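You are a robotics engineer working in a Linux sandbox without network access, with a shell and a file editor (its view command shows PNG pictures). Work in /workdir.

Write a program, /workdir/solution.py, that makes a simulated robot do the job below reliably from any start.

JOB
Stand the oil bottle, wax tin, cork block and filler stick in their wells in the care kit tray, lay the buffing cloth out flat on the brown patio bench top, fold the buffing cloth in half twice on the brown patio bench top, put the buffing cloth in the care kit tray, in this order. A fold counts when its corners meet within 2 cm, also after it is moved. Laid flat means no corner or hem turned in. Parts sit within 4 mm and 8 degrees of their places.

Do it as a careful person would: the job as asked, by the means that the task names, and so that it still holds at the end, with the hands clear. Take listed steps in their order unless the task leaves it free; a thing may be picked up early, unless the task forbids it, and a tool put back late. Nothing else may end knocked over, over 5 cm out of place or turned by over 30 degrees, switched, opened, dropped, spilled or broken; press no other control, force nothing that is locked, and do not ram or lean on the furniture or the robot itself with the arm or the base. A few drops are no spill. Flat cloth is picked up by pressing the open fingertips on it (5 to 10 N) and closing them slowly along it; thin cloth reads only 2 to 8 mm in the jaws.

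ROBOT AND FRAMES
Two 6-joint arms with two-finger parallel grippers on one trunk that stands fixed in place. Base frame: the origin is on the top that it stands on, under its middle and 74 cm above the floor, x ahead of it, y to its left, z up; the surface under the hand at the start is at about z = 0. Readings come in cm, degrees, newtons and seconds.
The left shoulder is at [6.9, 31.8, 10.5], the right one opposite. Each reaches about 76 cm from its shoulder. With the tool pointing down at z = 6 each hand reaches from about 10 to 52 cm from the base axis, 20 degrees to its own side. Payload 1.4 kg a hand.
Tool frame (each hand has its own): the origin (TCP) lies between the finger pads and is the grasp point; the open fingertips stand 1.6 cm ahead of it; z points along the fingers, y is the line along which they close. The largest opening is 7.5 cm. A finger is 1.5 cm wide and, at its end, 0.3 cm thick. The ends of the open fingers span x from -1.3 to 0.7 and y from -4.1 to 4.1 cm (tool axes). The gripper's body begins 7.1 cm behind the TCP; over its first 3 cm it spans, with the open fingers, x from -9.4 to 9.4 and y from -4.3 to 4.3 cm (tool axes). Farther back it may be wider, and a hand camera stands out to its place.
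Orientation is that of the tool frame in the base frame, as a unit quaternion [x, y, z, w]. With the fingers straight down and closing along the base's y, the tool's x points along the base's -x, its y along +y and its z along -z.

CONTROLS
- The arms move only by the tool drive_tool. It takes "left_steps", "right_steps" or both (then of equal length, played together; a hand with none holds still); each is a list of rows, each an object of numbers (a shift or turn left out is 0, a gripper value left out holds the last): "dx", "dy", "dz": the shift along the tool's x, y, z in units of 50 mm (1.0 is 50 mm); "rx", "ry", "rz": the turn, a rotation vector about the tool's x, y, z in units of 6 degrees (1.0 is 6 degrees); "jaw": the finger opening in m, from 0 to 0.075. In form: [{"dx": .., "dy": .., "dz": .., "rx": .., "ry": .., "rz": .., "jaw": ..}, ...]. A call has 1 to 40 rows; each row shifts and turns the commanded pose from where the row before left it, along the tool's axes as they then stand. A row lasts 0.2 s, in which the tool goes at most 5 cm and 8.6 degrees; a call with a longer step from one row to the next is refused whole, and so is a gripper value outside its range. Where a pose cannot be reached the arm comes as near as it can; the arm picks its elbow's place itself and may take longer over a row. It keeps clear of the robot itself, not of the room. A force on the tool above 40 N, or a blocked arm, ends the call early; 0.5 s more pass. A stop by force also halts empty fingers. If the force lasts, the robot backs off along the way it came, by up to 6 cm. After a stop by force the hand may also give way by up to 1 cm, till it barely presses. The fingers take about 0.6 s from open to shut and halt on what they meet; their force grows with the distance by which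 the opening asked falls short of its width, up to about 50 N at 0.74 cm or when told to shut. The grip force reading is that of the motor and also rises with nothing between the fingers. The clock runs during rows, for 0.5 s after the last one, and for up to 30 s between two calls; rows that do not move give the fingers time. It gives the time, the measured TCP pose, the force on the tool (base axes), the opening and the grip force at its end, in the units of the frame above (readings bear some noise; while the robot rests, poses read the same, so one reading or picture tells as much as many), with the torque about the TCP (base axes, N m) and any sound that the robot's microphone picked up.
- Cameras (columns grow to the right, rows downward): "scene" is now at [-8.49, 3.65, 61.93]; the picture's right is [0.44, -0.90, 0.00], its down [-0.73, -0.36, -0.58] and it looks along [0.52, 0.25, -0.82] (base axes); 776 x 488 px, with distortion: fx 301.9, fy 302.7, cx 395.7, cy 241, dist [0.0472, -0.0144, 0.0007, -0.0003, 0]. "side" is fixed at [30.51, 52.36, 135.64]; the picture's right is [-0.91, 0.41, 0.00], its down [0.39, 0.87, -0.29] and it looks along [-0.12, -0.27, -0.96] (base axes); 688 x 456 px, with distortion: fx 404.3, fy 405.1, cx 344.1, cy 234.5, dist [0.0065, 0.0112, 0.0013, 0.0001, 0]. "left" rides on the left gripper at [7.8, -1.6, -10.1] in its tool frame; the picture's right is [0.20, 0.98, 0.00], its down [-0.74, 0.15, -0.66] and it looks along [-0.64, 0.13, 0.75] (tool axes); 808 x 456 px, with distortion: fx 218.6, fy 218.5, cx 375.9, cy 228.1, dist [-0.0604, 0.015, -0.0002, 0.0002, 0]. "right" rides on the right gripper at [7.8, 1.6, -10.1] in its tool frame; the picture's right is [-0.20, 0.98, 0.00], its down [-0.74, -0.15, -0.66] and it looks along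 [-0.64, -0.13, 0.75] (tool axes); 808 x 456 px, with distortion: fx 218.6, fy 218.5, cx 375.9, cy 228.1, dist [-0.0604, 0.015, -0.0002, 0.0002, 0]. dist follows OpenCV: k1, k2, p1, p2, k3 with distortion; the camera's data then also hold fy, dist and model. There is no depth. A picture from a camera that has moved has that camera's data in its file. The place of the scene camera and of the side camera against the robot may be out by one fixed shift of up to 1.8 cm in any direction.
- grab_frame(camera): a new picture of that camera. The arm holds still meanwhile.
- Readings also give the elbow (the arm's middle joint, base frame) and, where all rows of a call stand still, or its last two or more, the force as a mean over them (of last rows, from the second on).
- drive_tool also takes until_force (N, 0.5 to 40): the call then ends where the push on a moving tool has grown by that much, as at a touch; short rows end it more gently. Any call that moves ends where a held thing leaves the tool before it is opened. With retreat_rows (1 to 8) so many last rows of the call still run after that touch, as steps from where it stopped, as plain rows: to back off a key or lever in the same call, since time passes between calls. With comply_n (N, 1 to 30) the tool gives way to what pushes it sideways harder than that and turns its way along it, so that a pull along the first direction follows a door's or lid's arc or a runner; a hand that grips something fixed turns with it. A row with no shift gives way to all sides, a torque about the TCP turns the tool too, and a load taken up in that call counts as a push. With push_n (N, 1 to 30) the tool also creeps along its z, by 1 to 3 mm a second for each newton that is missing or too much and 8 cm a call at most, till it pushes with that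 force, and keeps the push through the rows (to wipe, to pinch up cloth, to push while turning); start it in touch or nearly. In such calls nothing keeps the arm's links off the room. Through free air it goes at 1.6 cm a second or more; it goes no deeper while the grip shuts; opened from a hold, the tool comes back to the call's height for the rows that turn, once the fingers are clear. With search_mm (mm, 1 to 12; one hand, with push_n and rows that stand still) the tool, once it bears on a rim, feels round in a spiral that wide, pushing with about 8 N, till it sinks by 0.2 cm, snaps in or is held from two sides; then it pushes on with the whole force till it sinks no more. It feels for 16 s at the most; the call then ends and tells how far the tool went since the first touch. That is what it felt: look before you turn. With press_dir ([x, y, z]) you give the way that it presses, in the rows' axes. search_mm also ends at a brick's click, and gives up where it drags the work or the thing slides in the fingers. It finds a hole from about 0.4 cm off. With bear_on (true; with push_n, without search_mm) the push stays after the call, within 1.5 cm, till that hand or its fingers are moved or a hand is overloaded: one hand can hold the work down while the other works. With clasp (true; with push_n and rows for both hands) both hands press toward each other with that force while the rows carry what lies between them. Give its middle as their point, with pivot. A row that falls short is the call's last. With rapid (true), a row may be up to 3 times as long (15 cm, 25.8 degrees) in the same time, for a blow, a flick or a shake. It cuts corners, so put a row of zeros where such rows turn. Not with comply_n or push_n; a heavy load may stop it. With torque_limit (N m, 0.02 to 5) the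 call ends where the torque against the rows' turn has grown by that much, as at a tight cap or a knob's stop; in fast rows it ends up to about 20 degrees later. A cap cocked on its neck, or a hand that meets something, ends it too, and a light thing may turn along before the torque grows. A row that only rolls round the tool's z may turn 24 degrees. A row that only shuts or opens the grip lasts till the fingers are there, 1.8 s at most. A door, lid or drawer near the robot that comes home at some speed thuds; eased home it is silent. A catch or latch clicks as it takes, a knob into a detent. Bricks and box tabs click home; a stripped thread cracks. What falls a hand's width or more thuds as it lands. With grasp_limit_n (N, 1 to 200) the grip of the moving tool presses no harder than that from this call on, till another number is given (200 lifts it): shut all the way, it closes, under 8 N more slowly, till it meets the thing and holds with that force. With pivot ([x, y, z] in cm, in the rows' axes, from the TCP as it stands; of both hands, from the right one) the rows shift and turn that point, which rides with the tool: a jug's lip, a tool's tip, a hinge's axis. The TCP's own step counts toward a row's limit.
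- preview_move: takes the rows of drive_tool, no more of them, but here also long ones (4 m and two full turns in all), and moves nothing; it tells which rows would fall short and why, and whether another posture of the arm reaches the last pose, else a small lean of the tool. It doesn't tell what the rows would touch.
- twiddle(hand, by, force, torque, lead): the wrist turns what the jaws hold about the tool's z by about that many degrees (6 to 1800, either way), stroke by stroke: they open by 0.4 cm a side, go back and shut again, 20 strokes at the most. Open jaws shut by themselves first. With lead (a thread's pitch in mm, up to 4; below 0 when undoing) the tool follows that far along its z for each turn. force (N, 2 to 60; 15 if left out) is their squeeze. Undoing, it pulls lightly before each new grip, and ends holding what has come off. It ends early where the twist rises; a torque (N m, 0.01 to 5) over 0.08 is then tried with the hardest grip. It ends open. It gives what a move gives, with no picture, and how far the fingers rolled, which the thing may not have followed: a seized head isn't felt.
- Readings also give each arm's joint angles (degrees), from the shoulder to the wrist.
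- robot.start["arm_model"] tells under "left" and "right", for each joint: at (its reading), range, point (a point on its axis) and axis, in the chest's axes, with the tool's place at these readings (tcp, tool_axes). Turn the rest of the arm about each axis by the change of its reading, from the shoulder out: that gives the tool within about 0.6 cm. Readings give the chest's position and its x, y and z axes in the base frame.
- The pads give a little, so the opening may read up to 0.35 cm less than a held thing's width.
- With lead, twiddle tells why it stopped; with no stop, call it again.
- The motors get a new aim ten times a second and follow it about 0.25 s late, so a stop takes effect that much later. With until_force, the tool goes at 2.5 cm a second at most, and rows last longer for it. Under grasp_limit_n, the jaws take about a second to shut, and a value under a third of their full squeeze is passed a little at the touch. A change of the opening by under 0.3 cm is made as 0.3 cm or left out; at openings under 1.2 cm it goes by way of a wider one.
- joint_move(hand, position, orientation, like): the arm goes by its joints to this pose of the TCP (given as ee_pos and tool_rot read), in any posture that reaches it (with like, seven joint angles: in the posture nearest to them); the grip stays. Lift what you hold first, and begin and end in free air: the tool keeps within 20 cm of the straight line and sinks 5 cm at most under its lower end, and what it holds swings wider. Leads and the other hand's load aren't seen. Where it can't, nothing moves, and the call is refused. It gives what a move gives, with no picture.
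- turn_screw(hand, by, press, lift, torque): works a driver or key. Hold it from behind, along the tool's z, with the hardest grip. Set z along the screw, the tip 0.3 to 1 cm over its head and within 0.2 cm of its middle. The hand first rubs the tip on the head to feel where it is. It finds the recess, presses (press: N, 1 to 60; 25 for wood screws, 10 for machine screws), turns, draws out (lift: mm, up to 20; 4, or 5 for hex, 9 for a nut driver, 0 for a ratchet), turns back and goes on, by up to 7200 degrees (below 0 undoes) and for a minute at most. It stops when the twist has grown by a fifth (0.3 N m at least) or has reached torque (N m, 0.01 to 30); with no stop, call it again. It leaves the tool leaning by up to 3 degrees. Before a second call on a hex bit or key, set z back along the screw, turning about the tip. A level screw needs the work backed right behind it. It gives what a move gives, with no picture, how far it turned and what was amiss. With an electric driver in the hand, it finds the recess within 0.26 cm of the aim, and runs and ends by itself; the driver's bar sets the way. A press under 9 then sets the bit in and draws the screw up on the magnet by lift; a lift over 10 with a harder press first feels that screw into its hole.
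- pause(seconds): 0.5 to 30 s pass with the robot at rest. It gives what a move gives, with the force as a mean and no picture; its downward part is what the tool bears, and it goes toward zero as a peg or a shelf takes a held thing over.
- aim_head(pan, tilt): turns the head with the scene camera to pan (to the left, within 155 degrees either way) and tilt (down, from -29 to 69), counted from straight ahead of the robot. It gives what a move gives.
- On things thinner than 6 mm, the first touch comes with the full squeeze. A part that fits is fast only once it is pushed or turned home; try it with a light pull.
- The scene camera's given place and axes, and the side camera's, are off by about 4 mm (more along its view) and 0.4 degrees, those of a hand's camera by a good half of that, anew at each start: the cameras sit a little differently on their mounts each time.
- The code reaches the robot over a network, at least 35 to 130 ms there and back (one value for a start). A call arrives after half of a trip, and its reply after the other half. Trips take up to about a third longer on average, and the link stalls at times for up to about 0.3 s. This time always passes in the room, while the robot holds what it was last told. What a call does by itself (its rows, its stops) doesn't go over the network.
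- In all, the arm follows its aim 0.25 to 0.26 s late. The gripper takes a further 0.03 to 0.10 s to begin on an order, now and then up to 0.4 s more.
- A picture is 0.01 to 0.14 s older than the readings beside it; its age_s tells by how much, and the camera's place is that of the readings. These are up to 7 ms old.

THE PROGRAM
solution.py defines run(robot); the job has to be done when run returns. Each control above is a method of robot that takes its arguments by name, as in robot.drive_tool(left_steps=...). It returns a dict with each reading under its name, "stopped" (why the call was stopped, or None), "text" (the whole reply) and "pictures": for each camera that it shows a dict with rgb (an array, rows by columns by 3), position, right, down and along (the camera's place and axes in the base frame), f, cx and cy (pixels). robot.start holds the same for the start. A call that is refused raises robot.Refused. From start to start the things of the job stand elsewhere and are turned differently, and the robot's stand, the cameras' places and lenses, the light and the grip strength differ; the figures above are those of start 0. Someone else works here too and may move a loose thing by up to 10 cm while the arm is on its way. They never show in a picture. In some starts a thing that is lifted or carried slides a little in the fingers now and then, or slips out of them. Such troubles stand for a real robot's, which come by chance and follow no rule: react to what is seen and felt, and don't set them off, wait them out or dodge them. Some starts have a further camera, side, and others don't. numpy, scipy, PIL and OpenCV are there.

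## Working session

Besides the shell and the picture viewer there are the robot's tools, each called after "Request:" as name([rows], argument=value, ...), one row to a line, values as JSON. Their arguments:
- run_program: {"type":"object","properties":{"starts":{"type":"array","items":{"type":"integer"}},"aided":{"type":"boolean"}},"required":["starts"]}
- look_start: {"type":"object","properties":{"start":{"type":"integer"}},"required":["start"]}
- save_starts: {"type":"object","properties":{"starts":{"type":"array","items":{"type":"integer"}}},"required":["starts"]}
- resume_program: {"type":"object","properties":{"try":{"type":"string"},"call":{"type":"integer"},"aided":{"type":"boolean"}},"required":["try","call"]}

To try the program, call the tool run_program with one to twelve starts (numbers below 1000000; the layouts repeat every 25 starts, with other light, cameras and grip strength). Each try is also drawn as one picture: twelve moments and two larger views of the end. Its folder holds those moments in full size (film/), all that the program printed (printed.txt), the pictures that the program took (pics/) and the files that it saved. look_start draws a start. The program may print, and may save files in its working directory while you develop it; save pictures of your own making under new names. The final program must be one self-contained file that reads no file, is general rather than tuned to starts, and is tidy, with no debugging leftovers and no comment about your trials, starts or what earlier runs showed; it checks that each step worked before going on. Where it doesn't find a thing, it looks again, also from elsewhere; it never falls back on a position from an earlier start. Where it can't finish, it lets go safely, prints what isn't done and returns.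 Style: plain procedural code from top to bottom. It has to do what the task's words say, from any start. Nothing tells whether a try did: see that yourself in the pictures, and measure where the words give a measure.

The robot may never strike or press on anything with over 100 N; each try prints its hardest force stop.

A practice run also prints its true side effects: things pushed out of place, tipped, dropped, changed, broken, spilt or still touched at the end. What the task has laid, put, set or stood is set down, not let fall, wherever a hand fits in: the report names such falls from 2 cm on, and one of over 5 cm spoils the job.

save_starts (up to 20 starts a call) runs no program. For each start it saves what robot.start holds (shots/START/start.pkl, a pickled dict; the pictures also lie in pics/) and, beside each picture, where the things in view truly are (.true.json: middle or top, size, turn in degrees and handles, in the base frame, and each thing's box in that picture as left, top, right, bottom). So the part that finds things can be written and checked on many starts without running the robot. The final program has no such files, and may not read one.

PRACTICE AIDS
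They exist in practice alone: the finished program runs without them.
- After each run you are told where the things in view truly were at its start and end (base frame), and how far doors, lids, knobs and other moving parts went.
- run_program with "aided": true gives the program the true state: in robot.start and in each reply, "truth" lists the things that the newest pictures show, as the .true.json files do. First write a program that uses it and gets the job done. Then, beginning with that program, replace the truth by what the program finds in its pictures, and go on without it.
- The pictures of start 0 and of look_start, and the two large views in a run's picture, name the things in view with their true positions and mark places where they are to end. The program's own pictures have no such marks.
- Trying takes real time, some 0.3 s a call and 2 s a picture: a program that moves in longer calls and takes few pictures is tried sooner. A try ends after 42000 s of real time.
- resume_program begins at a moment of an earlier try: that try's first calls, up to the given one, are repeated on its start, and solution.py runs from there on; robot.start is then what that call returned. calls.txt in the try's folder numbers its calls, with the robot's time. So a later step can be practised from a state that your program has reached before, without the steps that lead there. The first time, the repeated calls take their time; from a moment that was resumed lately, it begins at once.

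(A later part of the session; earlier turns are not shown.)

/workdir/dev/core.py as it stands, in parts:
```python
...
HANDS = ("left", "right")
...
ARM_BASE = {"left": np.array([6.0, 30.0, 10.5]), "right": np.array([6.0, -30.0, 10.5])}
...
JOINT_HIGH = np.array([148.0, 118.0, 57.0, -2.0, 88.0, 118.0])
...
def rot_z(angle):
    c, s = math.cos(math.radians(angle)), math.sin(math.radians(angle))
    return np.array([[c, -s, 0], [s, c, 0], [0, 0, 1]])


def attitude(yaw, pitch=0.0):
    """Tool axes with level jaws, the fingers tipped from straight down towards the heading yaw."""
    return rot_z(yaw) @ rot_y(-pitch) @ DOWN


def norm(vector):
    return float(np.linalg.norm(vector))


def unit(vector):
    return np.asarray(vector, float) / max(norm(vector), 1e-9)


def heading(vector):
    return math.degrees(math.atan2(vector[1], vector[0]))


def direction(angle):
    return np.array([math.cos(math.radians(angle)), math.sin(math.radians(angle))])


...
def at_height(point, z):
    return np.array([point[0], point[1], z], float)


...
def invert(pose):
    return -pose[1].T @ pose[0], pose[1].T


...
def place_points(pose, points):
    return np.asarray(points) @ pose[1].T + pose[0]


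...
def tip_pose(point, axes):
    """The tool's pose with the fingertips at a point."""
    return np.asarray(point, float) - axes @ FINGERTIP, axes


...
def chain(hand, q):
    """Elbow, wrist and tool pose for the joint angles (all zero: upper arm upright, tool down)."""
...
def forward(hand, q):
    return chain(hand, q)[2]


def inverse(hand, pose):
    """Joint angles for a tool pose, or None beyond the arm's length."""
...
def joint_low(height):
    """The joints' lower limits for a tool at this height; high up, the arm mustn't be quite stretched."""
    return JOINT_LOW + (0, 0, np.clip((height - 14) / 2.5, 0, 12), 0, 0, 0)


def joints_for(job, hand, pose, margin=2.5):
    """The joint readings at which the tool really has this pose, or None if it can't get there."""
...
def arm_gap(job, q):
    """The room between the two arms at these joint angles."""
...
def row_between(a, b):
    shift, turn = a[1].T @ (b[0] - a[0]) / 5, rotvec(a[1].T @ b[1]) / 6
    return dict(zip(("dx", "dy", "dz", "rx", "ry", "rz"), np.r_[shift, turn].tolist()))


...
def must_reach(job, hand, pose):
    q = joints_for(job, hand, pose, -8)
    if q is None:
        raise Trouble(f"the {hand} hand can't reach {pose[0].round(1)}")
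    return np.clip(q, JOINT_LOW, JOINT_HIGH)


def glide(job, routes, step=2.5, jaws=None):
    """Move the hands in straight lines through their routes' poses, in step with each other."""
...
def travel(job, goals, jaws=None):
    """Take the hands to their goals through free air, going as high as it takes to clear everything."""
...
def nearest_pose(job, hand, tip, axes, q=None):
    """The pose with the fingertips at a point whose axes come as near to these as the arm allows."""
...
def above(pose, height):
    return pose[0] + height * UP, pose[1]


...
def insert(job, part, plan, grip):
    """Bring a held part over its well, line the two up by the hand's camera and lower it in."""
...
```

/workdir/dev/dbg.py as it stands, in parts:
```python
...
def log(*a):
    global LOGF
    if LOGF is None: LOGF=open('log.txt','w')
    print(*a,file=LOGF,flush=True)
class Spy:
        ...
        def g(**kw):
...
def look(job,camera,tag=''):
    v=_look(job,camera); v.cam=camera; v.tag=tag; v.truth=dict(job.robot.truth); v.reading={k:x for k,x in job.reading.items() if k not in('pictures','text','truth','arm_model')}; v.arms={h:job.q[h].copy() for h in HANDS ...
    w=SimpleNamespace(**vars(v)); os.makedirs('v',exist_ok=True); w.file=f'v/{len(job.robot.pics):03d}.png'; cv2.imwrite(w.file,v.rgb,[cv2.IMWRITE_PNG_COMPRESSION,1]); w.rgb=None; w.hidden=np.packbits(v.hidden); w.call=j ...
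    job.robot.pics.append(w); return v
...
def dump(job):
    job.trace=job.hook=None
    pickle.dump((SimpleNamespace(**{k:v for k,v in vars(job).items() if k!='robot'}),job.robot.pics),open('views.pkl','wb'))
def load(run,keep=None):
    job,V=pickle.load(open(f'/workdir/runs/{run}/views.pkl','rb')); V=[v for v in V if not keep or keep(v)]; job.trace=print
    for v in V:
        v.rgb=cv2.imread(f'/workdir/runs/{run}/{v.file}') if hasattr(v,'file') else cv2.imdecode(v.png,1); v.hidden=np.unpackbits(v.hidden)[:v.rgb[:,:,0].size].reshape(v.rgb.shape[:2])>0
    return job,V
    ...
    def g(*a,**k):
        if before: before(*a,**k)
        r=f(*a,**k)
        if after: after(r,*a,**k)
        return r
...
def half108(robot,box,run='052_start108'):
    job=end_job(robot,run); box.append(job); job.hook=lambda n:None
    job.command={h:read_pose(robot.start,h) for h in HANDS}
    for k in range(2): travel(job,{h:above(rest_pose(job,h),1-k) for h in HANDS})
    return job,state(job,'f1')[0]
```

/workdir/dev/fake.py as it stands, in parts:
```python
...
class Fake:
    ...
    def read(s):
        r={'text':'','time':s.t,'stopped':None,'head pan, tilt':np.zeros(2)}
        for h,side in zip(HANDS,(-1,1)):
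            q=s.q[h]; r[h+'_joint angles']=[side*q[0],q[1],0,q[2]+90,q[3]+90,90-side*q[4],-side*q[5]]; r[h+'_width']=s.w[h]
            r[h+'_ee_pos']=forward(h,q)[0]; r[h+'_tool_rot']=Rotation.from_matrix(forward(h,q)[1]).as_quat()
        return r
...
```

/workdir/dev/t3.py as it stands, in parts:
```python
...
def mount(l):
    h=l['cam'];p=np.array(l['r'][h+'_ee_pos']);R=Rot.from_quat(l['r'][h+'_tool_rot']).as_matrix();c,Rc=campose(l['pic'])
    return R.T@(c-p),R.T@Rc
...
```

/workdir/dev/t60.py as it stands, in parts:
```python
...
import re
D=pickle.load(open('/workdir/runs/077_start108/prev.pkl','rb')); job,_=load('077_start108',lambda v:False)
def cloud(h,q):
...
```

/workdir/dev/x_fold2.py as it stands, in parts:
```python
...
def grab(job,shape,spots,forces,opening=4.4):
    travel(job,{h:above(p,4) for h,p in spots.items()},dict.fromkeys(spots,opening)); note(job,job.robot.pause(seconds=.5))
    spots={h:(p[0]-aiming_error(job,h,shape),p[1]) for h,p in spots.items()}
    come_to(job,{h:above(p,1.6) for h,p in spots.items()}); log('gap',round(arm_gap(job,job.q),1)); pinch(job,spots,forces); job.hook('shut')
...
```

```bash
cd /workdir; cat > dev/t61.py <<'E'
import sys; sys.path.insert(0,'/workdir/dev')
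from dbg import *
job=pickle.load(open('/workdir/runs/053_start108/views.pkl','rb'))[0]
def Q(j,side): return np.array([side * j[0], j[1], j[3] - 90, j[4] - 90, -side * (j[5] - 90), -side * j[6]],float)
q={'left':Q([75,40,0,67,43,117,38],-1),'right':Q([-1,29,0,78,79,85,28],1)}
print(q,arm_gap(job,q))
for h in HANDS:
    e,w,p=chain(h,q[h]); print(h,'elbow',e,'wrist',w,'tcp',p[0],'cam',place_points(p,job.mount[h][0]),'body',place_points(p,[(-4.4,0,-11),(-9.4,0,-8),(-4.4,5,-8),(-4.4,-5,-8)]))
    print(p[1])
E
python3 dev/t61.py
```

```text
{'left': array([-75.,  40., -23., -47.,  27.,  38.]), 'right': array([ -1.,  29., -12., -11.,   5., -28.])} 4.630182242547351
left elbow [10.91 11.68 30.72] wrist [ 17.43 -12.65  29.3 ] tcp [ 24.65 -19.74   7.26] cam [ 13.09 -15.    10.08] body [[ 21.5  -17.98  18.55]
 [ 26.52 -20.83  19.41]
 [ 25.63 -14.57  16.24]
 [ 20.7  -23.27  16.22]]
[[-0.67  0.49  0.55]
 [ 0.38  0.87 -0.31]
 [-0.64  0.   -0.77]]
right elbow [ 20.8  -30.26  33.59] wrist [ 45.98 -30.7   32.16] tcp [ 39.69 -27.08   8.91] cam [ 34.71 -22.79  20.04] body [[ 44.63 -30.18  19.23]
 [ 48.65 -32.33  15.59]
 [ 46.77 -25.56  16.39]
 [ 41.87 -34.27  16.12]]
[[-0.87  0.49 -0.1 ]
 [ 0.48  0.87  0.09]
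 [ 0.13  0.03 -0.99]]
```

```bash
cd /workdir; ls runs/058*; ls runs/058*/film; cat runs/058*/calls.txt | tail -8
```

```text
calls.txt
film
film.png
log.txt
pics
printed.txt
solution.py
v
views.pkl
00_505s.png
01_505s.png
02_535s.png
03_535s.png
04_535s.png
05_550s.png
06_550s.png
07_553s.png
08_553s.png
09_553s.png
10_561s.png
11_561s.png
269 541.5 s drive_tool
270 543.4 s drive_tool
271 550.3 s drive_tool
272 550.4 s grab_frame
273 551.7 s drive_tool
274 552.7 s drive_tool
275 552.8 s grab_frame
276 560.8 s drive_tool
```

```bash
cd /workdir; cat > solution.py <<'E'
import sys; sys.path.insert(0,'/workdir/dev')
from dbg import *
def prev(job,goals,n=6):
    rows={}
    for h,p in goals.items():
        q0=inverse(h,job.command[h]); q1=must_reach(job,h,p); P=[forward(h,q) for q in np.linspace(q0,q1,n+1)]
        rows[h+'_steps']=[row_between(a,b) for a,b in zip(P,P[1:])]
    r=job.robot.preview_move(**rows); return (r['text'] if isinstance(r,dict) else str(r))[:200].replace('\n',' | ')
@guarded
def run(robot,box):
    job,shape=half108(robot,box,'053_start108'); job.ease=4
    fl,nl,nr,fr=shape.quad.corners; C,O=(nl+nr)/2,(fl+fr)/2; out=unit(O-C); yaw=heading(out)
    P={'left':C+1.2*out,'right':O-2*out}
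    sp=lambda h,t,z:tip_pose(at_height(P[h],z),attitude(yaw,t))
    travel(job,{'left':sp('left',38,4)},{'left':4.4})
    travel(job,{'right':(sp('right',-10,6)[0]+at_height(7*out,0),sp('right',-10,6)[1])},{'right':4.4})
    for t in (0,-10,-20,-30):
      for d in (4,3,2,1,0,-1,-2,-3):
        p=sp('right',t,4); p=(p[0]+at_height(d*out,0),p[1]); q=joints_for(job,'right',p)
        if q is None: log(t,d,'unreach'); continue
        log(t,d,round(arm_gap(job,{'left':job.q['left'],'right':q}),1),'ONE',prev(job,{'right':p}),'TWO',prev(job,{'right':p,'left':sp('left',38,3)}))
E
```

```text
(no output)
```

Request:
resume_program(try="053_start108", call=272, aided=true)

```text
start 108: the program ran to its end; ended at 570 s after 45 calls; force stops 0; side effects: none; picture: runs/078_start108/film.png
truly, at the start (base frame, cm): worktop oil bottle middle [42.6, 29.3, 5.2], turned 31.0 degrees; wax tin middle [42.1, -13.8, 1.9], turned 126.0 degrees; cork block middle [50.9, 5.6, 1.9], turned 99.0 degrees; filler stick middle [49.2, 17.9, 3.4], turned 178.0 degrees; buffing cloth middle [1.6, 58.6, 2.2], its own corners [[14.3, 62.4, 0.4], [2.4, 64.9, 0.1], [-9.1, 63.7, 0.1], [-3.6, 49.6, 0.1]], 21% lying open; brown patio bench top top [22.0, -20.0, 0.0], turned -90.0 degrees; care kit tray top [23.6, 12.0, 0.6], turned -90.0 degrees; care kit tray middle [27.5, 12.0, 1.8], turned 90.0 degrees
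truly, at the end (base frame, cm): worktop oil bottle middle [39.5, 3.4, 5.8], turned -77.0 degrees; wax tin middle [39.6, 9.8, 2.5], turned 128.0 degrees; cork block middle [39.6, 17.0, 2.5], turned -90.0 degrees; filler stick middle [39.7, 21.9, 4.0], turned -169.0 degrees; buffing cloth middle [32.7, -23.3, 0.3], its own corners [[30.5, -42.5, 0.1], [31.9, -42.6, 0.1], [48.7, -11.7, 1.0], [48.4, -12.4, 0.1]], 51% lying open; brown patio bench top top [22.0, -20.0, 0.0], turned -90.0 degrees; care kit tray top [23.5, 12.0, 0.6], turned -90.0 degrees; care kit tray middle [27.5, 12.0, 1.8], turned 90.0 degrees
```

```bash
cd /workdir; cat runs/078*/log.txt | cut -c1-330
```

```text
CLOTH f1  [[30.5, -42.5, 0.1], [31.9, -42.6, 0.1], [48.7, -11.7, 1.0], [48.4, -12.4, 0.1]] 0.51 t 552.6 calls 3
  quad [[49.599998474121094, -11.300000190734863], [34.0, -3.5], [17.899999618530273, -35.099998474121094], [32.70000076293945, -43.0]] sides [17.5 35.5 16.8 35.9] gaps [0.2 0.1 0.4 1.2]
  pairs [ 1.2  1.4 34.4 35.  35.2 35.8]
0 4 6.3 ONE every row is in reach TWO every row is in reach
0 3 5.6 ONE every row is in reach TWO every row is in reach
0 2 4.6 ONE every row is in reach TWO every row is in reach
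0 1 3.6 ONE every row is in reach TWO every row is in reach
0 0 2.7 ONE every row is in reach TWO every row is in reach
0 -1 1.8 ONE every row is in reach TWO every row is in reach
0 -2 0.8 ONE every row is in reach TWO every row is in reach
0 -3 -0.1 ONE every row is in reach TWO every row is in reach
-10 4 6.2 ONE every row is in reach TWO every row is in reach
-10 3 6.3 ONE every row is in reach TWO every row is in reach
-10 2 6.2 ONE every row is in reach TWO every row is in reach
-10 1 5.5 ONE every row is in reach TWO every row is in reach
-10 0 4.5 ONE every row is in reach TWO every row is in reach
-10 -1 3.6 ONE every row is in reach TWO every row is in reach
-10 -2 2.6 ONE every row is in reach TWO every row is in reach
-10 -3 1.7 ONE every row is in reach TWO every row is in reach
-20 4 unreach
-20 3 unreach
-20 2 unreach
-20 1 unreach
-20 0 6.0 ONE every row is in reach TWO every row is in reach
-20 -1 5.7 ONE every row is in reach TWO every row is in reach
-20 -2 4.8 ONE every row is in reach TWO every row is in reach
-20 -3 3.8 ONE every row is in reach TWO every row is in reach
-30 4 unreach
-30 3 unreach
-30 2 unreach
-30 1 unreach
-30 0 unreach
-30 -1 unreach
-30 -2 unreach
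-30 -3 unreach
```

```bash
cd /workdir; python3 - <<'E'
s=open('dev/x_fold2.py').read()
s=s.replace("    travel(job,{h:above(p,4) for h,p in spots.items()},dict.fromkeys(spots,opening)); note","    for h,p in spots.items(): travel(job,{h:above(p,4)},{h:opening})\n    note")
open('dev/x_fold2.py','w').write(s); open('solution.py','w').write(s)
E
echo "force=(8,20),ease=6,ci=1.2,oi=2.0,way=-20,z=5.5" > dev/queue.txt
```

```text
(no output)
```

Request:
resume_program(try="053_start108", call=272, aided=true)

```text
start 108: the program ran to its end; ended at 589 s after 23 calls; force stops 0; side effects: ck cloth is still touched; picture: runs/079_start108/film.png
truly, at the start (base frame, cm): worktop oil bottle middle [42.6, 29.3, 5.2], turned 31.0 degrees; wax tin middle [42.1, -13.8, 1.9], turned 126.0 degrees; cork block middle [50.9, 5.6, 1.9], turned 99.0 degrees; filler stick middle [49.2, 17.9, 3.4], turned 178.0 degrees; buffing cloth middle [1.6, 58.6, 2.2], its own corners [[14.3, 62.4, 0.4], [2.4, 64.9, 0.1], [-9.1, 63.7, 0.1], [-3.6, 49.6, 0.1]], 21% lying open; brown patio bench top top [22.0, -20.0, 0.0], turned -90.0 degrees; care kit tray top [23.6, 12.0, 0.6], turned -90.0 degrees; care kit tray middle [27.5, 12.0, 1.8], turned 90.0 degrees
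truly, at the end (base frame, cm): worktop oil bottle middle [39.5, 3.4, 5.8], turned -77.0 degrees; wax tin middle [39.6, 9.8, 2.5], turned 128.0 degrees; cork block middle [39.6, 17.0, 2.5], turned -90.0 degrees; filler stick middle [39.7, 21.9, 4.0], turned -169.0 degrees; buffing cloth middle [33.5, -23.1, 8.9], its own corners [[39.9, -26.9, 0.5], [40.7, -27.2, 1.8], [43.0, -27.2, 2.7], [41.8, -27.0, 1.4]], 8% lying open; brown patio bench top top [22.0, -20.0, 0.0], turned -90.0 degrees; care kit tray top [23.5, 12.0, 0.6], turned -90.0 degrees; care kit tray middle [27.5, 12.0, 1.8], turned 90.0 degrees
```

```bash
cd /workdir; cat runs/079*/log.txt | cut -c1-330
```

```text
VARIANT force=(8,20),ease=6,ci=1.2,oi=2.0,way=-20,z=5.5
CLOTH f1  [[30.5, -42.5, 0.1], [31.9, -42.6, 0.1], [48.7, -11.7, 1.0], [48.4, -12.4, 0.1]] 0.51 t 552.6 calls 3
  quad [[49.599998474121094, -11.300000190734863], [34.0, -3.5], [17.899999618530273, -35.099998474121094], [32.70000076293945, -43.0]] sides [17.5 35.5 16.8 35.9] gaps [0.2 0.1 0.4 1.2]
  pairs [ 1.2  1.4 34.4 35.  35.2 35.8]
aim right [ 0.91  0.37 -0.25] [ 0.17 -0.25 -1.18] 52 0.5
gap 3.9
  press {'left': 8, 'right': 20} (array([-0.3, -0. ,  0.2]), [-0.1, 1.2, 11.6]) (array([ 0.2, -0.4, -0.2]), [1.3, 0.6, 20.9])
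STOPPED drive_tool stopped in row 7 (right hand): the held thing left the tool; the comma
  press {'left': 8, 'right': 20} (array([0. , 0.1, 0.2]), [-0.5, -1.3, 11.7]) (array([ 0. , -0.4, -0.2]), [-1.3, -1.2, 23.4])
  press {'left': 6, 'right': 6} (array([0. , 0.1, 0.2]), [-0.2, -1.7, 11.9]) (array([ 0. , -0.4, -0. ]), [-0.4, -0.4, 12.7])
  pinch left [ 27.  -19.9] yaw -27 tilt 38 off [0.1 0.1 0.2] w 0.52
  pinch right [ 38.5 -26.6] yaw -27 tilt 10 off [-0.  -0.4 -0. ] w 0.61
PAIRS shut [0.9 0.3 0. ] [18.1 27.   0.8] [17.8 26.5 -0.1] z [0.2 0.2 1.  0.1] tips [ 27.1 -19.8   0.2] [ 38.4 -27.   -0. ] w [0.52, 0.61] 
   gap 3.9
PAIRS tent [0.9 0.4 0. ] [14.2 22.4  0.7] [13.9 22.2 -0.1] z [0.2 0.2 0.9 0.1] tips [ 27.  -19.9   6. ] [ 39.1 -26.2   6.4] w [0.49, 0.23] 
   gap 4.3
  tent [14.1, 13.5, 15.0, 15.0]
SHORT ['left hand out of reach, approached as far as the arm can: row 7 (row 7: the arm would meet the other arm; short by 0.6 cm and 0.0 degrees)'] [[24.0, -20.0, 18.0], [39.0, -26.0, 19.0]] [[79.0, 32.0, 0.0, 63.0, 43.0, 128.0, 35.0], [2.0, 12.0, 0.0, 76.0, 81.0, 89.0, 30.0]]
FAILED er')
    ~~~~~^^^^^^^^^^^^^
  File "solution.py", line 17, in fold2
    carry(job,routes,axes,2); note(job,job.robot.pause(seconds=1)); job.hook('hang')
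    ~~~~~^^^^^^^^^^^^^^^^^^^
  File "/workdir/dev/core.py", line 747, in carry
    follow(job, joint_paths(job, poses, step))
    ~~~~~~^^^^^^^^^^^^^^^^^^^^^^^^^^^^^^^^^^^^
  File "/workdir/dev/core.py", line 651, in follow
    send(job, commands, jaws, **options)
    ~~~~^^^^^^^^^^^^^^^^^^^^^^^^^^^^^^^^
  File "/workdir/dev/core.py", line 619, in send
    drive(job, {hand: rows[hand][first:first + 40] for hand in rows}, **options)
    ~~~~~^^^^^^^^^^^^^^^^^^^^^^^^^^^^^^^^^^^^^^^^^^^^^^^^^^^^^^^^^^^^^^^^^^^^^^^
  File "/workdir/dev/core.py", line 600, in drive
    raise Trouble(problem)
core.Trouble: left hand out of reach, approached as far as the arm can: row 7 (row 7: the arm would meet the other arm; short by 0.6 cm and 0.0 degrees)
```

```bash
cd /workdir; cat > solution.py <<'E'
import sys; sys.path.insert(0,'/workdir/dev')
from dbg import *
def rows_to(job,goals,n=7):
    rows={}
    for h,p in goals.items():
        q0=inverse(h,job.command[h]); q1=must_reach(job,h,p); P=[forward(h,q) for q in np.linspace(q0,q1,n+1)]
        rows[h+'_steps']=[row_between(a,b) for a,b in zip(P,P[1:])]
    return rows
def prev(job,goals,n=7):
    r=job.robot.preview_move(**rows_to(job,goals,n)); return (r['text'] if isinstance(r,dict) else str(r))[:300].replace('\n',' | ')
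@guarded
def run(robot,box):
    job,shape=half108(robot,box,'053_start108'); job.ease=4
    fl,nl,nr,fr=shape.quad.corners; C,O=(nl+nr)/2,(fl+fr)/2; out=unit(O-C); yaw=heading(out)
    P={'left':C+1.2*out,'right':O-2*out}
    sp=lambda h,t,z,d=0:tip_pose(at_height(P[h]+d*out,z),attitude(yaw,t))
    travel(job,{'left':sp('left',44,6)},{'left':.3})
    travel(job,{'right':sp('right',-5,6)},{'right':.3})
    for z in (10,13,16,19,22):
        log(z,'L',prev(job,{'left':sp('left',52,z)}))
        log(z,'R',prev(job,{'right':sp('right',0,z)}))
        log(z,'LR',prev(job,{'left':sp('left',52,z),'right':sp('right',0,z)}))
    for z in (9,12,15,17,19,21,23):
        try: glide(job,{'left':[sp('left',52,z)],'right':[sp('right',0,z)]}); log(z,'ok',arm_gap(job,job.q))
        except Trouble as e: log(z,'T',e)
        log('   down L',prev(job,{'left':sp('left',44,5)}),'R',prev(job,{'right':sp('right',0,5)}),'LR',prev(job,{'left':sp('left',44,5),'right':sp('right',0,5)}))
    look(job,'scene','s'); look(job,'right','r'); look(job,'left','l')
E
```

```text
(no output)
```

Request:
resume_program(try="053_start108", call=272, aided=true)

```text
start 108: the program ran to its end; ended at 566 s after 15 calls; force stops 0; side effects: none; picture: runs/080_start108/film.png
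truly, at the start (base frame, cm): worktop oil bottle middle [42.6, 29.3, 5.2], turned 31.0 degrees; wax tin middle [42.1, -13.8, 1.9], turned 126.0 degrees; cork block middle [50.9, 5.6, 1.9], turned 99.0 degrees; filler stick middle [49.2, 17.9, 3.4], turned 178.0 degrees; buffing cloth middle [1.6, 58.6, 2.2], its own corners [[14.3, 62.4, 0.4], [2.4, 64.9, 0.1], [-9.1, 63.7, 0.1], [-3.6, 49.6, 0.1]], 21% lying open; brown patio bench top top [22.0, -20.0, 0.0], turned -90.0 degrees; care kit tray top [23.6, 12.0, 0.6], turned -90.0 degrees; care kit tray middle [27.5, 12.0, 1.8], turned 90.0 degrees
truly, at the end (base frame, cm): worktop oil bottle middle [39.5, 3.4, 5.8], turned -77.0 degrees; wax tin middle [39.6, 9.8, 2.5], turned 128.0 degrees; cork block middle [39.6, 17.0, 2.5], turned -90.0 degrees; filler stick middle [39.7, 21.9, 4.0], turned -169.0 degrees; buffing cloth middle [32.7, -23.3, 0.3], its own corners [[30.5, -42.5, 0.1], [31.9, -42.6, 0.1], [48.7, -11.7, 1.0], [48.4, -12.4, 0.1]], 51% lying open; brown patio bench top top [22.0, -20.0, 0.0], turned -90.0 degrees; care kit tray top [23.5, 12.0, 0.6], turned -90.0 degrees; care kit tray middle [27.5, 12.0, 1.8], turned 90.0 degrees
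```

```bash
cd /workdir; cat runs/080*/log.txt | cut -c1-600
```

```text
CLOTH f1  [[30.5, -42.5, 0.1], [31.9, -42.6, 0.1], [48.7, -11.7, 1.0], [48.4, -12.4, 0.1]] 0.51 t 552.6 calls 3
  quad [[49.599998474121094, -11.300000190734863], [34.0, -3.5], [17.899999618530273, -35.099998474121094], [32.70000076293945, -43.0]] sides [17.5 35.5 16.8 35.9] gaps [0.2 0.1 0.4 1.2]
  pairs [ 1.2  1.4 34.4 35.  35.2 35.8]
10 L every row is in reach
10 R every row is in reach
10 LR every row is in reach
13 L every row is in reach
13 R every row is in reach
13 LR every row is in reach
16 L every row is in reach
16 R every row is in reach
16 LR right hand would fall short: row 6 (row 6: the arm would meet the other arm; short by 0.6 cm and 1.0 degrees; another posture of the arm reaches the last pose)
19 L left hand would fall short: row 2, 3, 4, 5 (row 2: the arm would meet the other arm; short by 0.4 cm and 0.0 degrees; another posture of the arm reaches the last pose)
FAILED Traceback (most recent call last):
  File "/workdir/dev/dbg.py", line 95, in run
    try: f(Spy(robot),box)
         ~^^^^^^^^^^^^^^^^
  File "solution.py", line 21, in run
    log(z,'R',prev(job,{'right':sp('right',0,z)}))
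              ~~~~^^^^^^^^^^^^^^^^^^^^^^^^^^^^^^^
  File "solution.py", line 10, in prev
    r=job.robot.preview_move(**rows_to(job,goals,n)); return (r['text'] if isinstance(r,dict) else str(r))[:300].replace('\n',' | ')
                               ~~~~~~~^^^^^^^^^^^^^
  File "solution.py", line 6, in rows_to
    q0=inverse(h,job.command[h]); q1=must_reach(job,h,p); P=[forward(h,q) for q in np.linspace(q0,q1,n+1)]
                                     ~~~~~~~~~~^^^^^^^^^
  File "/workdir/dev/core.py", line 671, in must_reach
    raise Trouble(f"the {hand} hand can't reach {pose[0].round(1)}")
core.Trouble: the right hand can't reach [ 39.5 -26.3  20.6]
```

```bash
cd /workdir; cat > solution.py <<'E'
import sys,re; sys.path.insert(0,'/workdir/dev')
from dbg import *
@guarded
def run(robot,box):
    job,shape=half108(robot,box,'053_start108'); rng=np.random.default_rng(1); out=[]
    travel(job,{'left':nearest_pose(job,'left',np.array([30,-4,22.]),attitude(-50,40)),'right':nearest_pose(job,'right',np.array([45,-45,22.]),attitude(-20,30))})
    t0=time.time()
    while len(out)<700:
        th=rng.uniform(0,95); z=rng.uniform(2,20); M=np.array([rng.uniform(28,42),rng.uniform(-28,-12)]); o=direction(-th)
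        L=M-7*o; lp=rng.uniform(10,60); ry=-th+(180 if th>50 and rng.random()<.5 else 0); rp=rng.uniform(-20,30)
        ql=inverse('left',tip_pose(at_height(L,z),attitude(-th,lp)))
        ds=np.arange(24,7,-1.); qs=[inverse('right',tip_pose(at_height(L+d*o,z),attitude(ry,rp))) for d in ds]
        good=lambda q:q is not None and np.all(q>joint_low(z+1.6)+3) and np.all(q<JOINT_HIGH-3)
        if not good(ql): continue
        ok=[good(q) for q in qs]
        if sum(ok)<6 or not ok[10]: continue
        a=ok.index(True); b=ok.index(False,a) if False in ok[a:] else len(ok); qs=qs[a:b]; ds=ds[a:b]
        q0={h:inverse(h,job.command[h]) for h in HANDS}
        PL=list(np.linspace(q0['left'],ql,9)); PR=[q0['right']]*9
        PR+=list(np.linspace(q0['right'],qs[0],9)[1:])+qs[1:]; PL+=[ql]*(len(PR)-9)
        rows={h+'_steps':[row_between(forward(h,x),forward(h,y)) for x,y in zip(P,P[1:])] for h,P in zip(HANDS,(PL,PR))}
        try: r=robot.preview_move(**rows)
        except Exception as e: log('ERR',str(e)[:200]); out.append(None); continue
        out.append((np.array(PL[1:]),np.array(PR[1:]),r['text'] if isinstance(r,dict) else str(r),(th,z,M,lp,ry,rp,ds)))
    pickle.dump(out,open('prev.pkl','wb'))
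E
```

```text
(no output)
```

Request:
resume_program(try="053_start108", call=272, aided=true)

```text
start 108: the program ran to its end; ended at 642 s after 704 calls; force stops 0; side effects: none; picture: runs/081_start108/film.png
truly, at the start (base frame, cm): worktop oil bottle middle [42.6, 29.3, 5.2], turned 31.0 degrees; wax tin middle [42.1, -13.8, 1.9], turned 126.0 degrees; cork block middle [50.9, 5.6, 1.9], turned 99.0 degrees; filler stick middle [49.2, 17.9, 3.4], turned 178.0 degrees; buffing cloth middle [1.6, 58.6, 2.2], its own corners [[14.3, 62.4, 0.4], [2.4, 64.9, 0.1], [-9.1, 63.7, 0.1], [-3.6, 49.6, 0.1]], 21% lying open; brown patio bench top top [22.0, -20.0, 0.0], turned -90.0 degrees; care kit tray top [23.6, 12.0, 0.6], turned -90.0 degrees; care kit tray middle [27.5, 12.0, 1.8], turned 90.0 degrees
truly, at the end (base frame, cm): worktop oil bottle middle [39.5, 3.4, 5.8], turned -77.0 degrees; wax tin middle [39.6, 9.8, 2.5], turned 128.0 degrees; cork block middle [39.6, 17.0, 2.5], turned -90.0 degrees; filler stick middle [39.7, 21.9, 4.0], turned -169.0 degrees; buffing cloth middle [32.7, -23.3, 0.3], its own corners [[30.5, -42.5, 0.1], [31.9, -42.6, 0.1], [48.7, -11.7, 1.0], [48.4, -12.4, 0.1]], 51% lying open; brown patio bench top top [22.0, -20.0, 0.0], turned -90.0 degrees; care kit tray top [23.5, 12.0, 0.6], turned -90.0 degrees; care kit tray middle [27.5, 12.0, 1.8], turned 90.0 degrees
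```

```bash
cd /workdir; cat runs/081*/log.txt | cut -c1-200 | head; python3 - <<'E'
import pickle,collections,re
o=[x for x in pickle.load(open('/workdir/runs/081_start108/prev.pkl','rb')) if x]
print(len(o)); print(collections.Counter(re.sub(r'[\d.,]+ ?','',x[2])[:150] for x in o).most_common(8))
for x in o[:25]: print(x[2][:220])
E
```

```text
CLOTH f1  [[30.5, -42.5, 0.1], [31.9, -42.6, 0.1], [48.7, -11.7, 1.0], [48.4, -12.4, 0.1]] 0.51 t 552.6 calls 3
  quad [[49.599998474121094, -11.300000190734863], [34.0, -3.5], [17.899999618530273, -35.099998474121094], [32.70000076293945, -43.0]] sides [17.5 35.5 16.8 35.9] gaps [0.2 0.1 0.4 1.2]
  pairs [ 1.2  1.4 34.4 35.  35.2 35.8]
700
[('every row is in reach', 450), ('right hand would fall short: row (row : the arm would meet the other arm; short by cm and degrees; another posture of the arm reaches the last pose)', 210), ('right hand would fall short: row (row : the arm would meet the other arm; short by cm and degrees; no clear posture reaches the last pose from here; i', 35), ('left hand would fall short: row (row : the arm would meet the other arm; short by cm and degrees; no clear posture reaches the last pose from here; it', 3), ("left hand would fall short: row (row : the arm would meet the robot's body; short by cm and degrees; no clear posture reaches the last pose from here;", 2)]
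every row is in reach
right hand would fall short: row 25, 26, 27, 28, 29, 30, 31 (row 25: the arm would meet the other arm; short by 0.6 cm and 0.0 degrees; another posture of the arm reaches the last pose)
every row is in reach
every row is in reach
every row is in reach
every row is in reach
every row is in reach
every row is in reach
every row is in reach
every row is in reach
every row is in reach
right hand would fall short: row 29, 30, 31, 32 (row 29: the arm would meet the other arm; short by 0.6 cm and 0.0 degrees; another posture of the arm reaches the last pose)
every row is in reach
right hand would fall short: row 24, 25, 26, 27, 28, 29, 30, 31, 32 (row 24: the arm would meet the other arm; short by 0.4 cm and 0.0 degrees; no clear posture reaches the last pose from here; it does with the tool turn
every row is in reach
every row is in reach
right hand would fall short: row 30, 31, 32 (row 30: the arm would meet the other arm; short by 0.4 cm and 0.0 degrees; another posture of the arm reaches the last pose)
right hand would fall short: row 30, 31, 32 (row 30: the arm would meet the other arm; short by 0.8 cm and 0.0 degrees; another posture of the arm reaches the last pose)
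every row is in reach
right hand would fall short: row 28, 29, 30, 31, 32 (row 28: the arm would meet the other arm; short by 0.8 cm and 0.0 degrees; another posture of the arm reaches the last pose)
right hand would fall short: row 16 (row 16: the arm would meet the other arm; short by 3.3 cm and 3.0 degrees; another posture of the arm reaches the last pose)
every row is in reach
every row is in reach
every row is in reach
every row is in reach
```

```bash
cd /workdir; cat > dev/t62.py <<'E'
import sys,re; sys.path.insert(0,'/workdir/dev')
from dbg import *
job=pickle.load(open('/workdir/runs/053_start108/views.pkl','rb'))[0]
o=[x for x in pickle.load(open('/workdir/runs/081_start108/prev.pkl','rb')) if x]
def parts(h,q):
    e,w,p=chain(h,q); sh=ARM_BASE[h]+rot_z(q[0])[:,0]*2
    return dict(upper=np.linspace(sh,e,8),fore=np.linspace(e,w,8),wrist=np.linspace(w,place_points(p,(-4.4,0,-16.6)),3),body=place_points(p,[(-4.4,0,-9),(-4.4,0,-12),(-4.4,0,-16)]),cam=place_points(p,[job.mount[h][0]]),fing=place_points(p,[(0,0,1),(-2,0,-4)]))
def dists(ql,qr):
    A,B=parts('left',ql),parts('right',qr)
    return {(a,b):np.linalg.norm(A[a][:,None]-B[b],axis=-1).min() for a in A for b in B}
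bad=[];good=[]
for PL,PR,t,info in o:
    m=re.search(r'right hand would fall short: row (\d+)',t)
    if 'left hand' in t: continue
    k=int(m.group(1))-1 if m else len(PL)
    good+= [(PL[i],PR[i]) for i in range(15,k)]
    if m and k>16: bad.append((PL[k],PR[k],info,info[-1][k-15]))
G=[dists(*g) for g in good]; keys=list(G[0]); GM=np.array([[g[k] for k in keys] for g in G]); lo=GM.min(0)
print(len(good),len(bad))
for k,l in zip(keys,lo): 
    if l<16: print(k,round(l,1))
gaps=np.array([arm_gap(job,{'left':b[0],'right':b[1]}) for b in bad]); print(np.percentile(gaps,[0,10,50,90,97,100]))
for i in np.argsort(-gaps)[:25]:
    b=bad[i]; d=dists(*b[:2]); s=sorted(d,key=lambda k:d[k]-lo[keys.index(k)])[:3]
    print(round(gaps[i],1),[round(float(x)) for x in (b[2][0],b[2][1],*b[2][2],*b[2][3:6],b[3])],[(k,round(d[k],1)) for k in s])
pickle.dump((good,bad),open('/workdir/dev/t62.pkl','wb'))
E
python3 dev/t62.py
```

```text
8685 163
('fore', 'upper') 11.1
('fore', 'fore') 7.5
('fore', 'wrist') 10.5
('fore', 'body') 15.2
('fore', 'cam') 13.6
('wrist', 'upper') 11.1
('wrist', 'fore') 7.5
('wrist', 'wrist') 10.5
('wrist', 'body') 11.9
('wrist', 'cam') 6.5
('body', 'upper') 10.9
('body', 'fore') 11.1
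('body', 'wrist') 8.8
('body', 'body') 7.0
('body', 'cam') 1.6
('body', 'fing') 9.6
('cam', 'upper') 10.2
('cam', 'cam') 10.1
('fing', 'upper') 12.1
('fing', 'wrist') 11.7
('fing', 'body') 6.6
('fing', 'cam') 1.8
('fing', 'fing') 7.2
[-7.75 -5.39 -4.14 -2.34 -1.28  5.42]
5.4 [32, 8, 30, -27, 42, -32, 4, 21] [(('body', 'upper'), np.float64(12.4)), (('wrist', 'upper'), np.float64(12.9)), (('fing', 'upper'), np.float64(14.6))]
-0.4 [90, 12, 28, -15, 12, 90, -9, 21] [(('wrist', 'body'), np.float64(13.2)), (('fore', 'body'), np.float64(17.0)), (('wrist', 'wrist'), np.float64(13.0))]
-0.8 [62, 6, 35, -14, 16, 118, -11, 20] [(('wrist', 'body'), np.float64(13.2)), (('wrist', 'wrist'), np.float64(13.0)), (('fore', 'body'), np.float64(17.7))]
-1.2 [78, 4, 39, -12, 11, 102, -12, 21] [(('wrist', 'body'), np.float64(12.3)), (('fore', 'body'), np.float64(16.3)), (('wrist', 'wrist'), np.float64(12.1))]
-1.2 [84, 5, 28, -22, 15, 96, -7, 19] [(('wrist', 'body'), np.float64(12.7)), (('fore', 'body'), np.float64(16.9)), (('wrist', 'wrist'), np.float64(12.6))]
-1.3 [52, 5, 35, -13, 10, 128, -3, 19] [(('wrist', 'body'), np.float64(12.5)), (('fore', 'body'), np.float64(16.2)), (('wrist', 'wrist'), np.float64(12.4))]
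-1.5 [87, 8, 29, -13, 38, 93, -18, 16] [(('fing', 'fore'), np.float64(18.9)), (('fing', 'wrist'), np.float64(12.9)), (('cam', 'wrist'), np.float64(22.6))]
-1.5 [94, 13, 28, -18, 19, 86, 0, 16] [(('wrist', 'body'), np.float64(13.4)), (('fore', 'body'), np.float64(17.1)), (('wrist', 'wrist'), np.float64(13.3))]
-1.6 [69, 4, 31, -26, 29, 111, -14, 17] [(('wrist', 'body'), np.float64(13.4)), (('cam', 'wrist'), np.float64(22.9)), (('body', 'wrist'), np.float64(10.7))]
-1.7 [51, 5, 28, -12, 12, 129, 3, 17] [(('wrist', 'body'), np.float64(12.7)), (('fore', 'body'), np.float64(16.3)), (('wrist', 'wrist'), np.float64(12.7))]
-1.8 [63, 11, 30, -26, 37, 117, -18, 16] [(('fing', 'wrist'), np.float64(12.7)), (('cam', 'wrist'), np.float64(22.2)), (('body', 'wrist'), np.float64(9.9))]
-1.8 [86, 14, 30, -21, 33, 94, -19, 17] [(('body', 'wrist'), np.float64(9.9)), (('cam', 'wrist'), np.float64(22.1)), (('fing', 'wrist'), np.float64(12.8))]
-1.9 [54, 12, 33, -16, 17, 126, 2, 16] [(('wrist', 'body'), np.float64(12.9)), (('fore', 'body'), np.float64(17.0)), (('wrist', 'wrist'), np.float64(12.9))]
-1.9 [36, 3, 32, -22, 16, -36, 27, 18] [(('upper', 'upper'), np.float64(37.0)), (('body', 'fore'), np.float64(13.5)), (('wrist', 'body'), np.float64(14.7))]
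-2.1 [79, 3, 30, -12, 37, 101, -20, 16] [(('fing', 'fore'), np.float64(18.5)), (('fing', 'wrist'), np.float64(12.3)), (('cam', 'wrist'), np.float64(21.8))]
-2.2 [55, 12, 31, -20, 23, 125, -3, 15] [(('wrist', 'body'), np.float64(12.8)), (('wrist', 'wrist'), np.float64(12.7)), (('fore', 'body'), np.float64(17.5))]
-2.3 [74, 6, 38, -14, 30, 106, -18, 17] [(('cam', 'wrist'), np.float64(21.7)), (('body', 'wrist'), np.float64(9.5)), (('wrist', 'body'), np.float64(12.6))]
-2.3 [60, 7, 39, -15, 11, 120, 5, 16] [(('wrist', 'body'), np.float64(12.2)), (('fore', 'body'), np.float64(15.8)), (('wrist', 'wrist'), np.float64(12.2))]
-2.4 [87, 5, 29, -15, 38, 93, -18, 15] [(('cam', 'wrist'), np.float64(21.8)), (('body', 'wrist'), np.float64(9.6)), (('fing', 'wrist'), np.float64(12.4))]
-2.4 [43, 8, 33, -16, 14, -43, 29, 18] [(('wrist', 'body'), np.float64(13.4)), (('fore', 'body'), np.float64(17.2)), (('wrist', 'wrist'), np.float64(13.0))]
-2.4 [72, 10, 41, -14, 32, 108, -12, 15] [(('wrist', 'body'), np.float64(12.8)), (('cam', 'wrist'), np.float64(22.4)), (('body', 'wrist'), np.float64(10.1))]
-2.4 [89, 3, 31, -19, 25, 91, -5, 15] [(('wrist', 'body'), np.float64(12.5)), (('fore', 'body'), np.float64(16.9)), (('wrist', 'wrist'), np.float64(12.4))]
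-2.4 [57, 7, 31, -13, 41, 123, -17, 14] [(('cam', 'wrist'), np.float64(21.8)), (('body', 'wrist'), np.float64(9.5)), (('fing', 'wrist'), np.float64(12.4))]
-2.4 [51, 11, 36, -16, 20, 129, 0, 15] [(('wrist', 'body'), np.float64(12.5)), (('fore', 'body'), np.float64(17.0)), (('wrist', 'wrist'), np.float64(12.4))]
-2.5 [90, 7, 36, -13, 20, 90, 8, 13] [(('wrist', 'body'), np.float64(13.2)), (('fore', 'body'), np.float64(16.6)), (('fore', 'fing'), np.float64(25.1))]
```

```bash
cd /workdir; cat > dev/t63.py <<'E'
import sys,re; sys.path.insert(0,'/workdir/dev')
from dbg import *
job=pickle.load(open('/workdir/runs/053_start108/views.pkl','rb'))[0]
good,bad=pickle.load(open('/workdir/dev/t62.pkl','rb'))
def Q(j,side): return np.array([side * j[0], j[1], j[3] - 90, j[4] - 90, -side * (j[5] - 90), -side * j[6]],float)
def near(ql,qr):
    e,w,p=chain('right',qr); sh=ARM_BASE['right']+rot_z(qr[0])[:,0]*2
    U=np.linspace(sh,e,27); P=chain('left',ql)[2]; loc=place_points(invert(P),U); d=np.linalg.norm(loc-(-4.4,0,-10),axis=1); i=d.argmin(); return round(d[i],1),i,loc[i].round(1)
print('058',near(Q([75,40,0,67,43,117,38],-1),Q([-1,29,0,78,79,85,28],1)))
print('079',near(Q([79,32,0,63,43,128,35],-1),Q([2,12,0,76,81,89,30],1)))
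o=direction(-27)
for z,lp,zr in ((9.7,46,6),(12,48,6),(15,50,6),(17,51,6),(19,52,6),(14.6,51,14.6)):
    print('080',z,near(must_reach(job,'left',tip_pose((27,-19.9,z),attitude(-27,lp))),must_reach(job,'right',tip_pose((39.4,-26.2,zr),attitude(-27,-4)))))
for b in bad:
    n=near(*b[:2])
    if n[0]<15: print('bad',n,round(arm_gap(job,{'left':b[0],'right':b[1]}),1))
N=sorted([near(*g)+(g[0].round(),g[1].round()) for g in good[::3]],key=lambda n:n[0])
for n in N[:70:2]: print('good',n)
E
python3 dev/t63.py
```

```text
058 (np.float64(14.7), np.int64(13), array([ -6.5, -14.1, -13.8]))
079 (np.float64(14.3), np.int64(19), array([ -5.6, -14.2, -11.6]))
080 9.7 (np.float64(13.5), np.int64(16), array([ -7. , -13.2, -11.6]))
080 12 (np.float64(13.1), np.int64(17), array([ -6.6, -12.9, -10.1]))
080 15 (np.float64(12.7), np.int64(20), array([ -7.5, -12.2,  -8.9]))
080 17 (np.float64(12.5), np.int64(21), array([ -7. , -12. ,  -7.8]))
080 19 (np.float64(12.3), np.int64(23), array([ -7.5, -11.5,  -7. ]))
080 14.6 (np.float64(12.8), np.int64(19), array([ -7.1, -12.4,  -8.6]))
bad (np.float64(12.6), np.int64(13), array([ -6. , -12.3, -12.1])) 5.4
good (np.float64(11.0), np.int64(16), array([ -7. , -10.6,  -8.6]), array([-83.,  40., -35., -30.,  45.,  57.]), array([  5.,  31., -30.,  -5.,  -1., -20.]))
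good (np.float64(12.4), np.int64(11), array([ -5.4, -12.2, -12. ]), array([-83.,  38., -20., -45.,  48.,  56.]), array([  6.,  23.,  -8., -30.,  -6., -21.]))
good (np.float64(13.0), np.int64(11), array([ -7.1, -12.4, -12.8]), array([-77.,  44., -23., -56.,  31.,  37.]), array([ -8.,  41., -20.,  -6.,   6., -21.]))
good (np.float64(13.2), np.int64(10), array([ -3.5, -12.8, -13. ]), array([-81.,  39., -21., -58.,  40.,  38.]), array([ -3.,   9.,  10., -40., -10., -23.]))
good (np.float64(13.5), np.int64(11), array([ -6.9, -12.6, -14.1]), array([-77.,  44., -23., -56.,  31.,  37.]), array([ -6.,  35.,  -9., -10.,   7., -23.]))
good (np.float64(13.7), np.int64(10), array([ -7.5, -13.4,  -9.3]), array([-81.,  34.,  -2., -77.,  44.,  34.]), array([ -5.,  39., -26., -11.,   1., -22.]))
good (np.float64(13.8), np.int64(9), array([ -2.1, -13.2, -13.3]), array([-81.,  39., -21., -58.,  40.,  38.]), array([ -1.,   3.,  16., -40., -10., -25.]))
good (np.float64(13.8), np.int64(10), array([ -6.9, -13.4, -12.2]), array([-78.,  39., -15., -57.,  32.,  39.]), array([ -4.,  31.,  -5., -11.,   7., -25.]))
good (np.float64(14.0), np.int64(5), array([ -2.6, -13.2, -14.3]), array([-81.,  43., -17., -56.,  37.,  46.]), array([  2.,   9.,  24., -52.,  -9., -25.]))
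good (np.float64(14.0), np.int64(10), array([ -5.7, -13. , -14.9]), array([-77.,  44., -23., -56.,  31.,  37.]), array([ -4.,  29.,   1., -14.,   7., -25.]))
good (np.float64(14.2), np.int64(9), array([ -6.6, -14. , -11.6]), array([-81.,  34.,  -2., -77.,  44.,  34.]), array([ -2.,  25.,  -5., -18.,   1., -26.]))
good (np.float64(14.2), np.int64(11), array([ -7.2, -13.8, -11.1]), array([-76.,  42., -28., -42.,  21.,  36.]), array([-10.,  31., -11., -15.,   2., -25.]))
good (np.float64(14.3), np.int64(4), array([ -1.5, -13.4, -14.1]), array([-81.,  43., -17., -56.,  37.,  46.]), array([  5.,   4.,  30., -52., -10., -27.]))
good (np.float64(14.4), np.int64(11), array([ -6.6, -14.1, -12.2]), array([-76.,  42., -28., -42.,  21.,  36.]), array([ -8.,  25.,  -2., -18.,   2., -27.]))
good (np.float64(14.5), np.int64(9), array([ -2.3, -13.7, -14.3]), array([-81.,  38., -20., -48.,  41.,  49.]), array([  8.,   6.,  15., -37.,  -8., -27.]))
good (np.float64(14.5), np.int64(3), array([ -0.5, -13.5, -13.6]), array([-81.,  43., -17., -56.,  37.,  46.]), array([  8.,  -2.,  35., -51., -11., -30.]))
good (np.float64(14.5), np.int64(9), array([ -5.3, -14. , -13.7]), array([-78.,  39., -15., -57.,  32.,  39.]), array([  1.,  20.,  11., -17.,   8., -29.]))
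good (np.float64(14.6), np.int64(12), array([ -1.8, -13.4, -15.3]), array([-74.,  57., -57., -18.,  19.,  45.]), array([ -1.,  22.,  -1., -35.,  -6., -24.]))
good (np.float64(14.7), np.int64(8), array([ -3.4, -13.3, -16. ]), array([-79.,  41., -15., -67.,  43.,  39.]), array([  1.,  13.,  13., -50., -11., -23.]))
good (np.float64(14.9), np.int64(15), array([ -7.1, -14.7, -10.2]), array([-76.,  31., -10., -71.,  35.,  26.]), array([ -6.,  27., -21., -18.,  -7., -27.]))
good (np.float64(14.9), np.int64(8), array([ -5.3, -14.6, -13.1]), array([-81.,  34.,  -2., -77.,  44.,  34.]), array([  3.,  13.,  10., -22.,   1., -30.]))
good (np.float64(15.1), np.int64(8), array([ -1. , -14. , -14.3]), array([-81.,  38., -20., -48.,  41.,  49.]), array([ 11.,   1.,  21., -37.,  -9., -30.]))
good (np.float64(15.2), np.int64(9), array([  0.4, -11.1, -19.1]), array([-75.,  62., -56., -27.,  29.,  51.]), array([  1.,  22.,   9., -58.,  -9., -17.]))
good (np.float64(15.2), np.int64(7), array([ -2.2, -13.6, -16.3]), array([-79.,  41., -15., -67.,  43.,  39.]), array([  3.,   7.,  20., -51., -12., -25.]))
good (np.float64(15.3), np.int64(12), array([ -0.9, -13.2, -17. ]), array([-76.,  48., -40., -32.,  31.,  49.]), array([  5.,  15.,   8., -49., -11., -22.]))
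good (np.float64(15.3), np.int64(14), array([ -2.1, -14.8, -13.3]), array([-85.,  33., -24., -38.,  51.,  54.]), array([ 16.,  -2.,   8., -27., -13., -31.]))
good (np.float64(15.4), np.int64(11), array([ -0.3, -13.8, -15.4]), array([-74.,  57., -57., -18.,  19.,  45.]), array([  1.,  16.,   7., -37.,  -7., -26.]))
good (np.float64(15.5), np.int64(17), array([ -6.1, -15.4,  -9.4]), array([-77.,  29., -17., -61.,  31.,  23.]), array([ -8.,  12.,  -9., -27., -14., -28.]))
good (np.float64(15.6), np.int64(7), array([  0.2, -14.3, -14.1]), array([-81.,  38., -20., -48.,  41.,  49.]), array([ 14.,  -5.,  26., -36., -10., -33.]))
good (np.float64(15.6), np.int64(9), array([ -3.3, -15.3, -13.1]), array([-76.,  42., -28., -42.,  21.,  36.]), array([ -0.,   8.,  19., -23.,   3., -35.]))
good (np.float64(15.7), np.int64(12), array([ -9.2, -14.7, -13. ]), array([-78.,  33.,  -0., -61.,  39.,  48.]), array([  8.,  43., -19.,  -6.,   9., -26.]))
good (np.float64(15.9), np.int64(14), array([ -5.8, -15.7, -12.1]), array([-87.,  28., -11., -36.,  57.,  68.]), array([ 22.,  13.,  -1., -37., -14., -27.]))
good (np.float64(15.9), np.int64(9), array([ -1.5, -14. , -16.8]), array([-78.,  40., -20., -49.,  42.,  50.]), array([ 10.,  10.,  15., -48., -11., -25.]))
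good (np.float64(16.0), np.int64(10), array([ -7.3, -15.3, -13.6]), array([-75.,  40., -15., -55.,  24.,  36.]), array([ -6.,  37., -14., -22.,   0., -26.]))
good (np.float64(16.0), np.int64(9), array([ -5.4, -16. , -10.3]), array([-84.,  27.,  -1., -61.,  45.,  46.]), array([  8.,   8.,  13., -43., -13., -29.]))
```

```bash
cd /workdir; ls runs/079*/v runs/079*/film; python3 - <<'E'
import cv2
a=cv2.imread('/workdir/runs/079_start108/v/003.png'); print(a.shape); cv2.imwrite('/workdir/dev/m1.png',cv2.resize(a,None,fx=1.8,fy=1.8,interpolation=cv2.INTER_CUBIC))
E
```

```text
runs/079_start108/film:
00_550s.png
01_550s.png
02_550s.png
03_553s.png
04_553s.png
05_583s.png
06_583s.png
07_583s.png
08_583s.png
09_586s.png
10_586s.png
11_589s.png

runs/079_start108/v:
000.png
001.png
002.png
003.png
004.png
005.png
006.png
007.png
(488, 776, 3)
```

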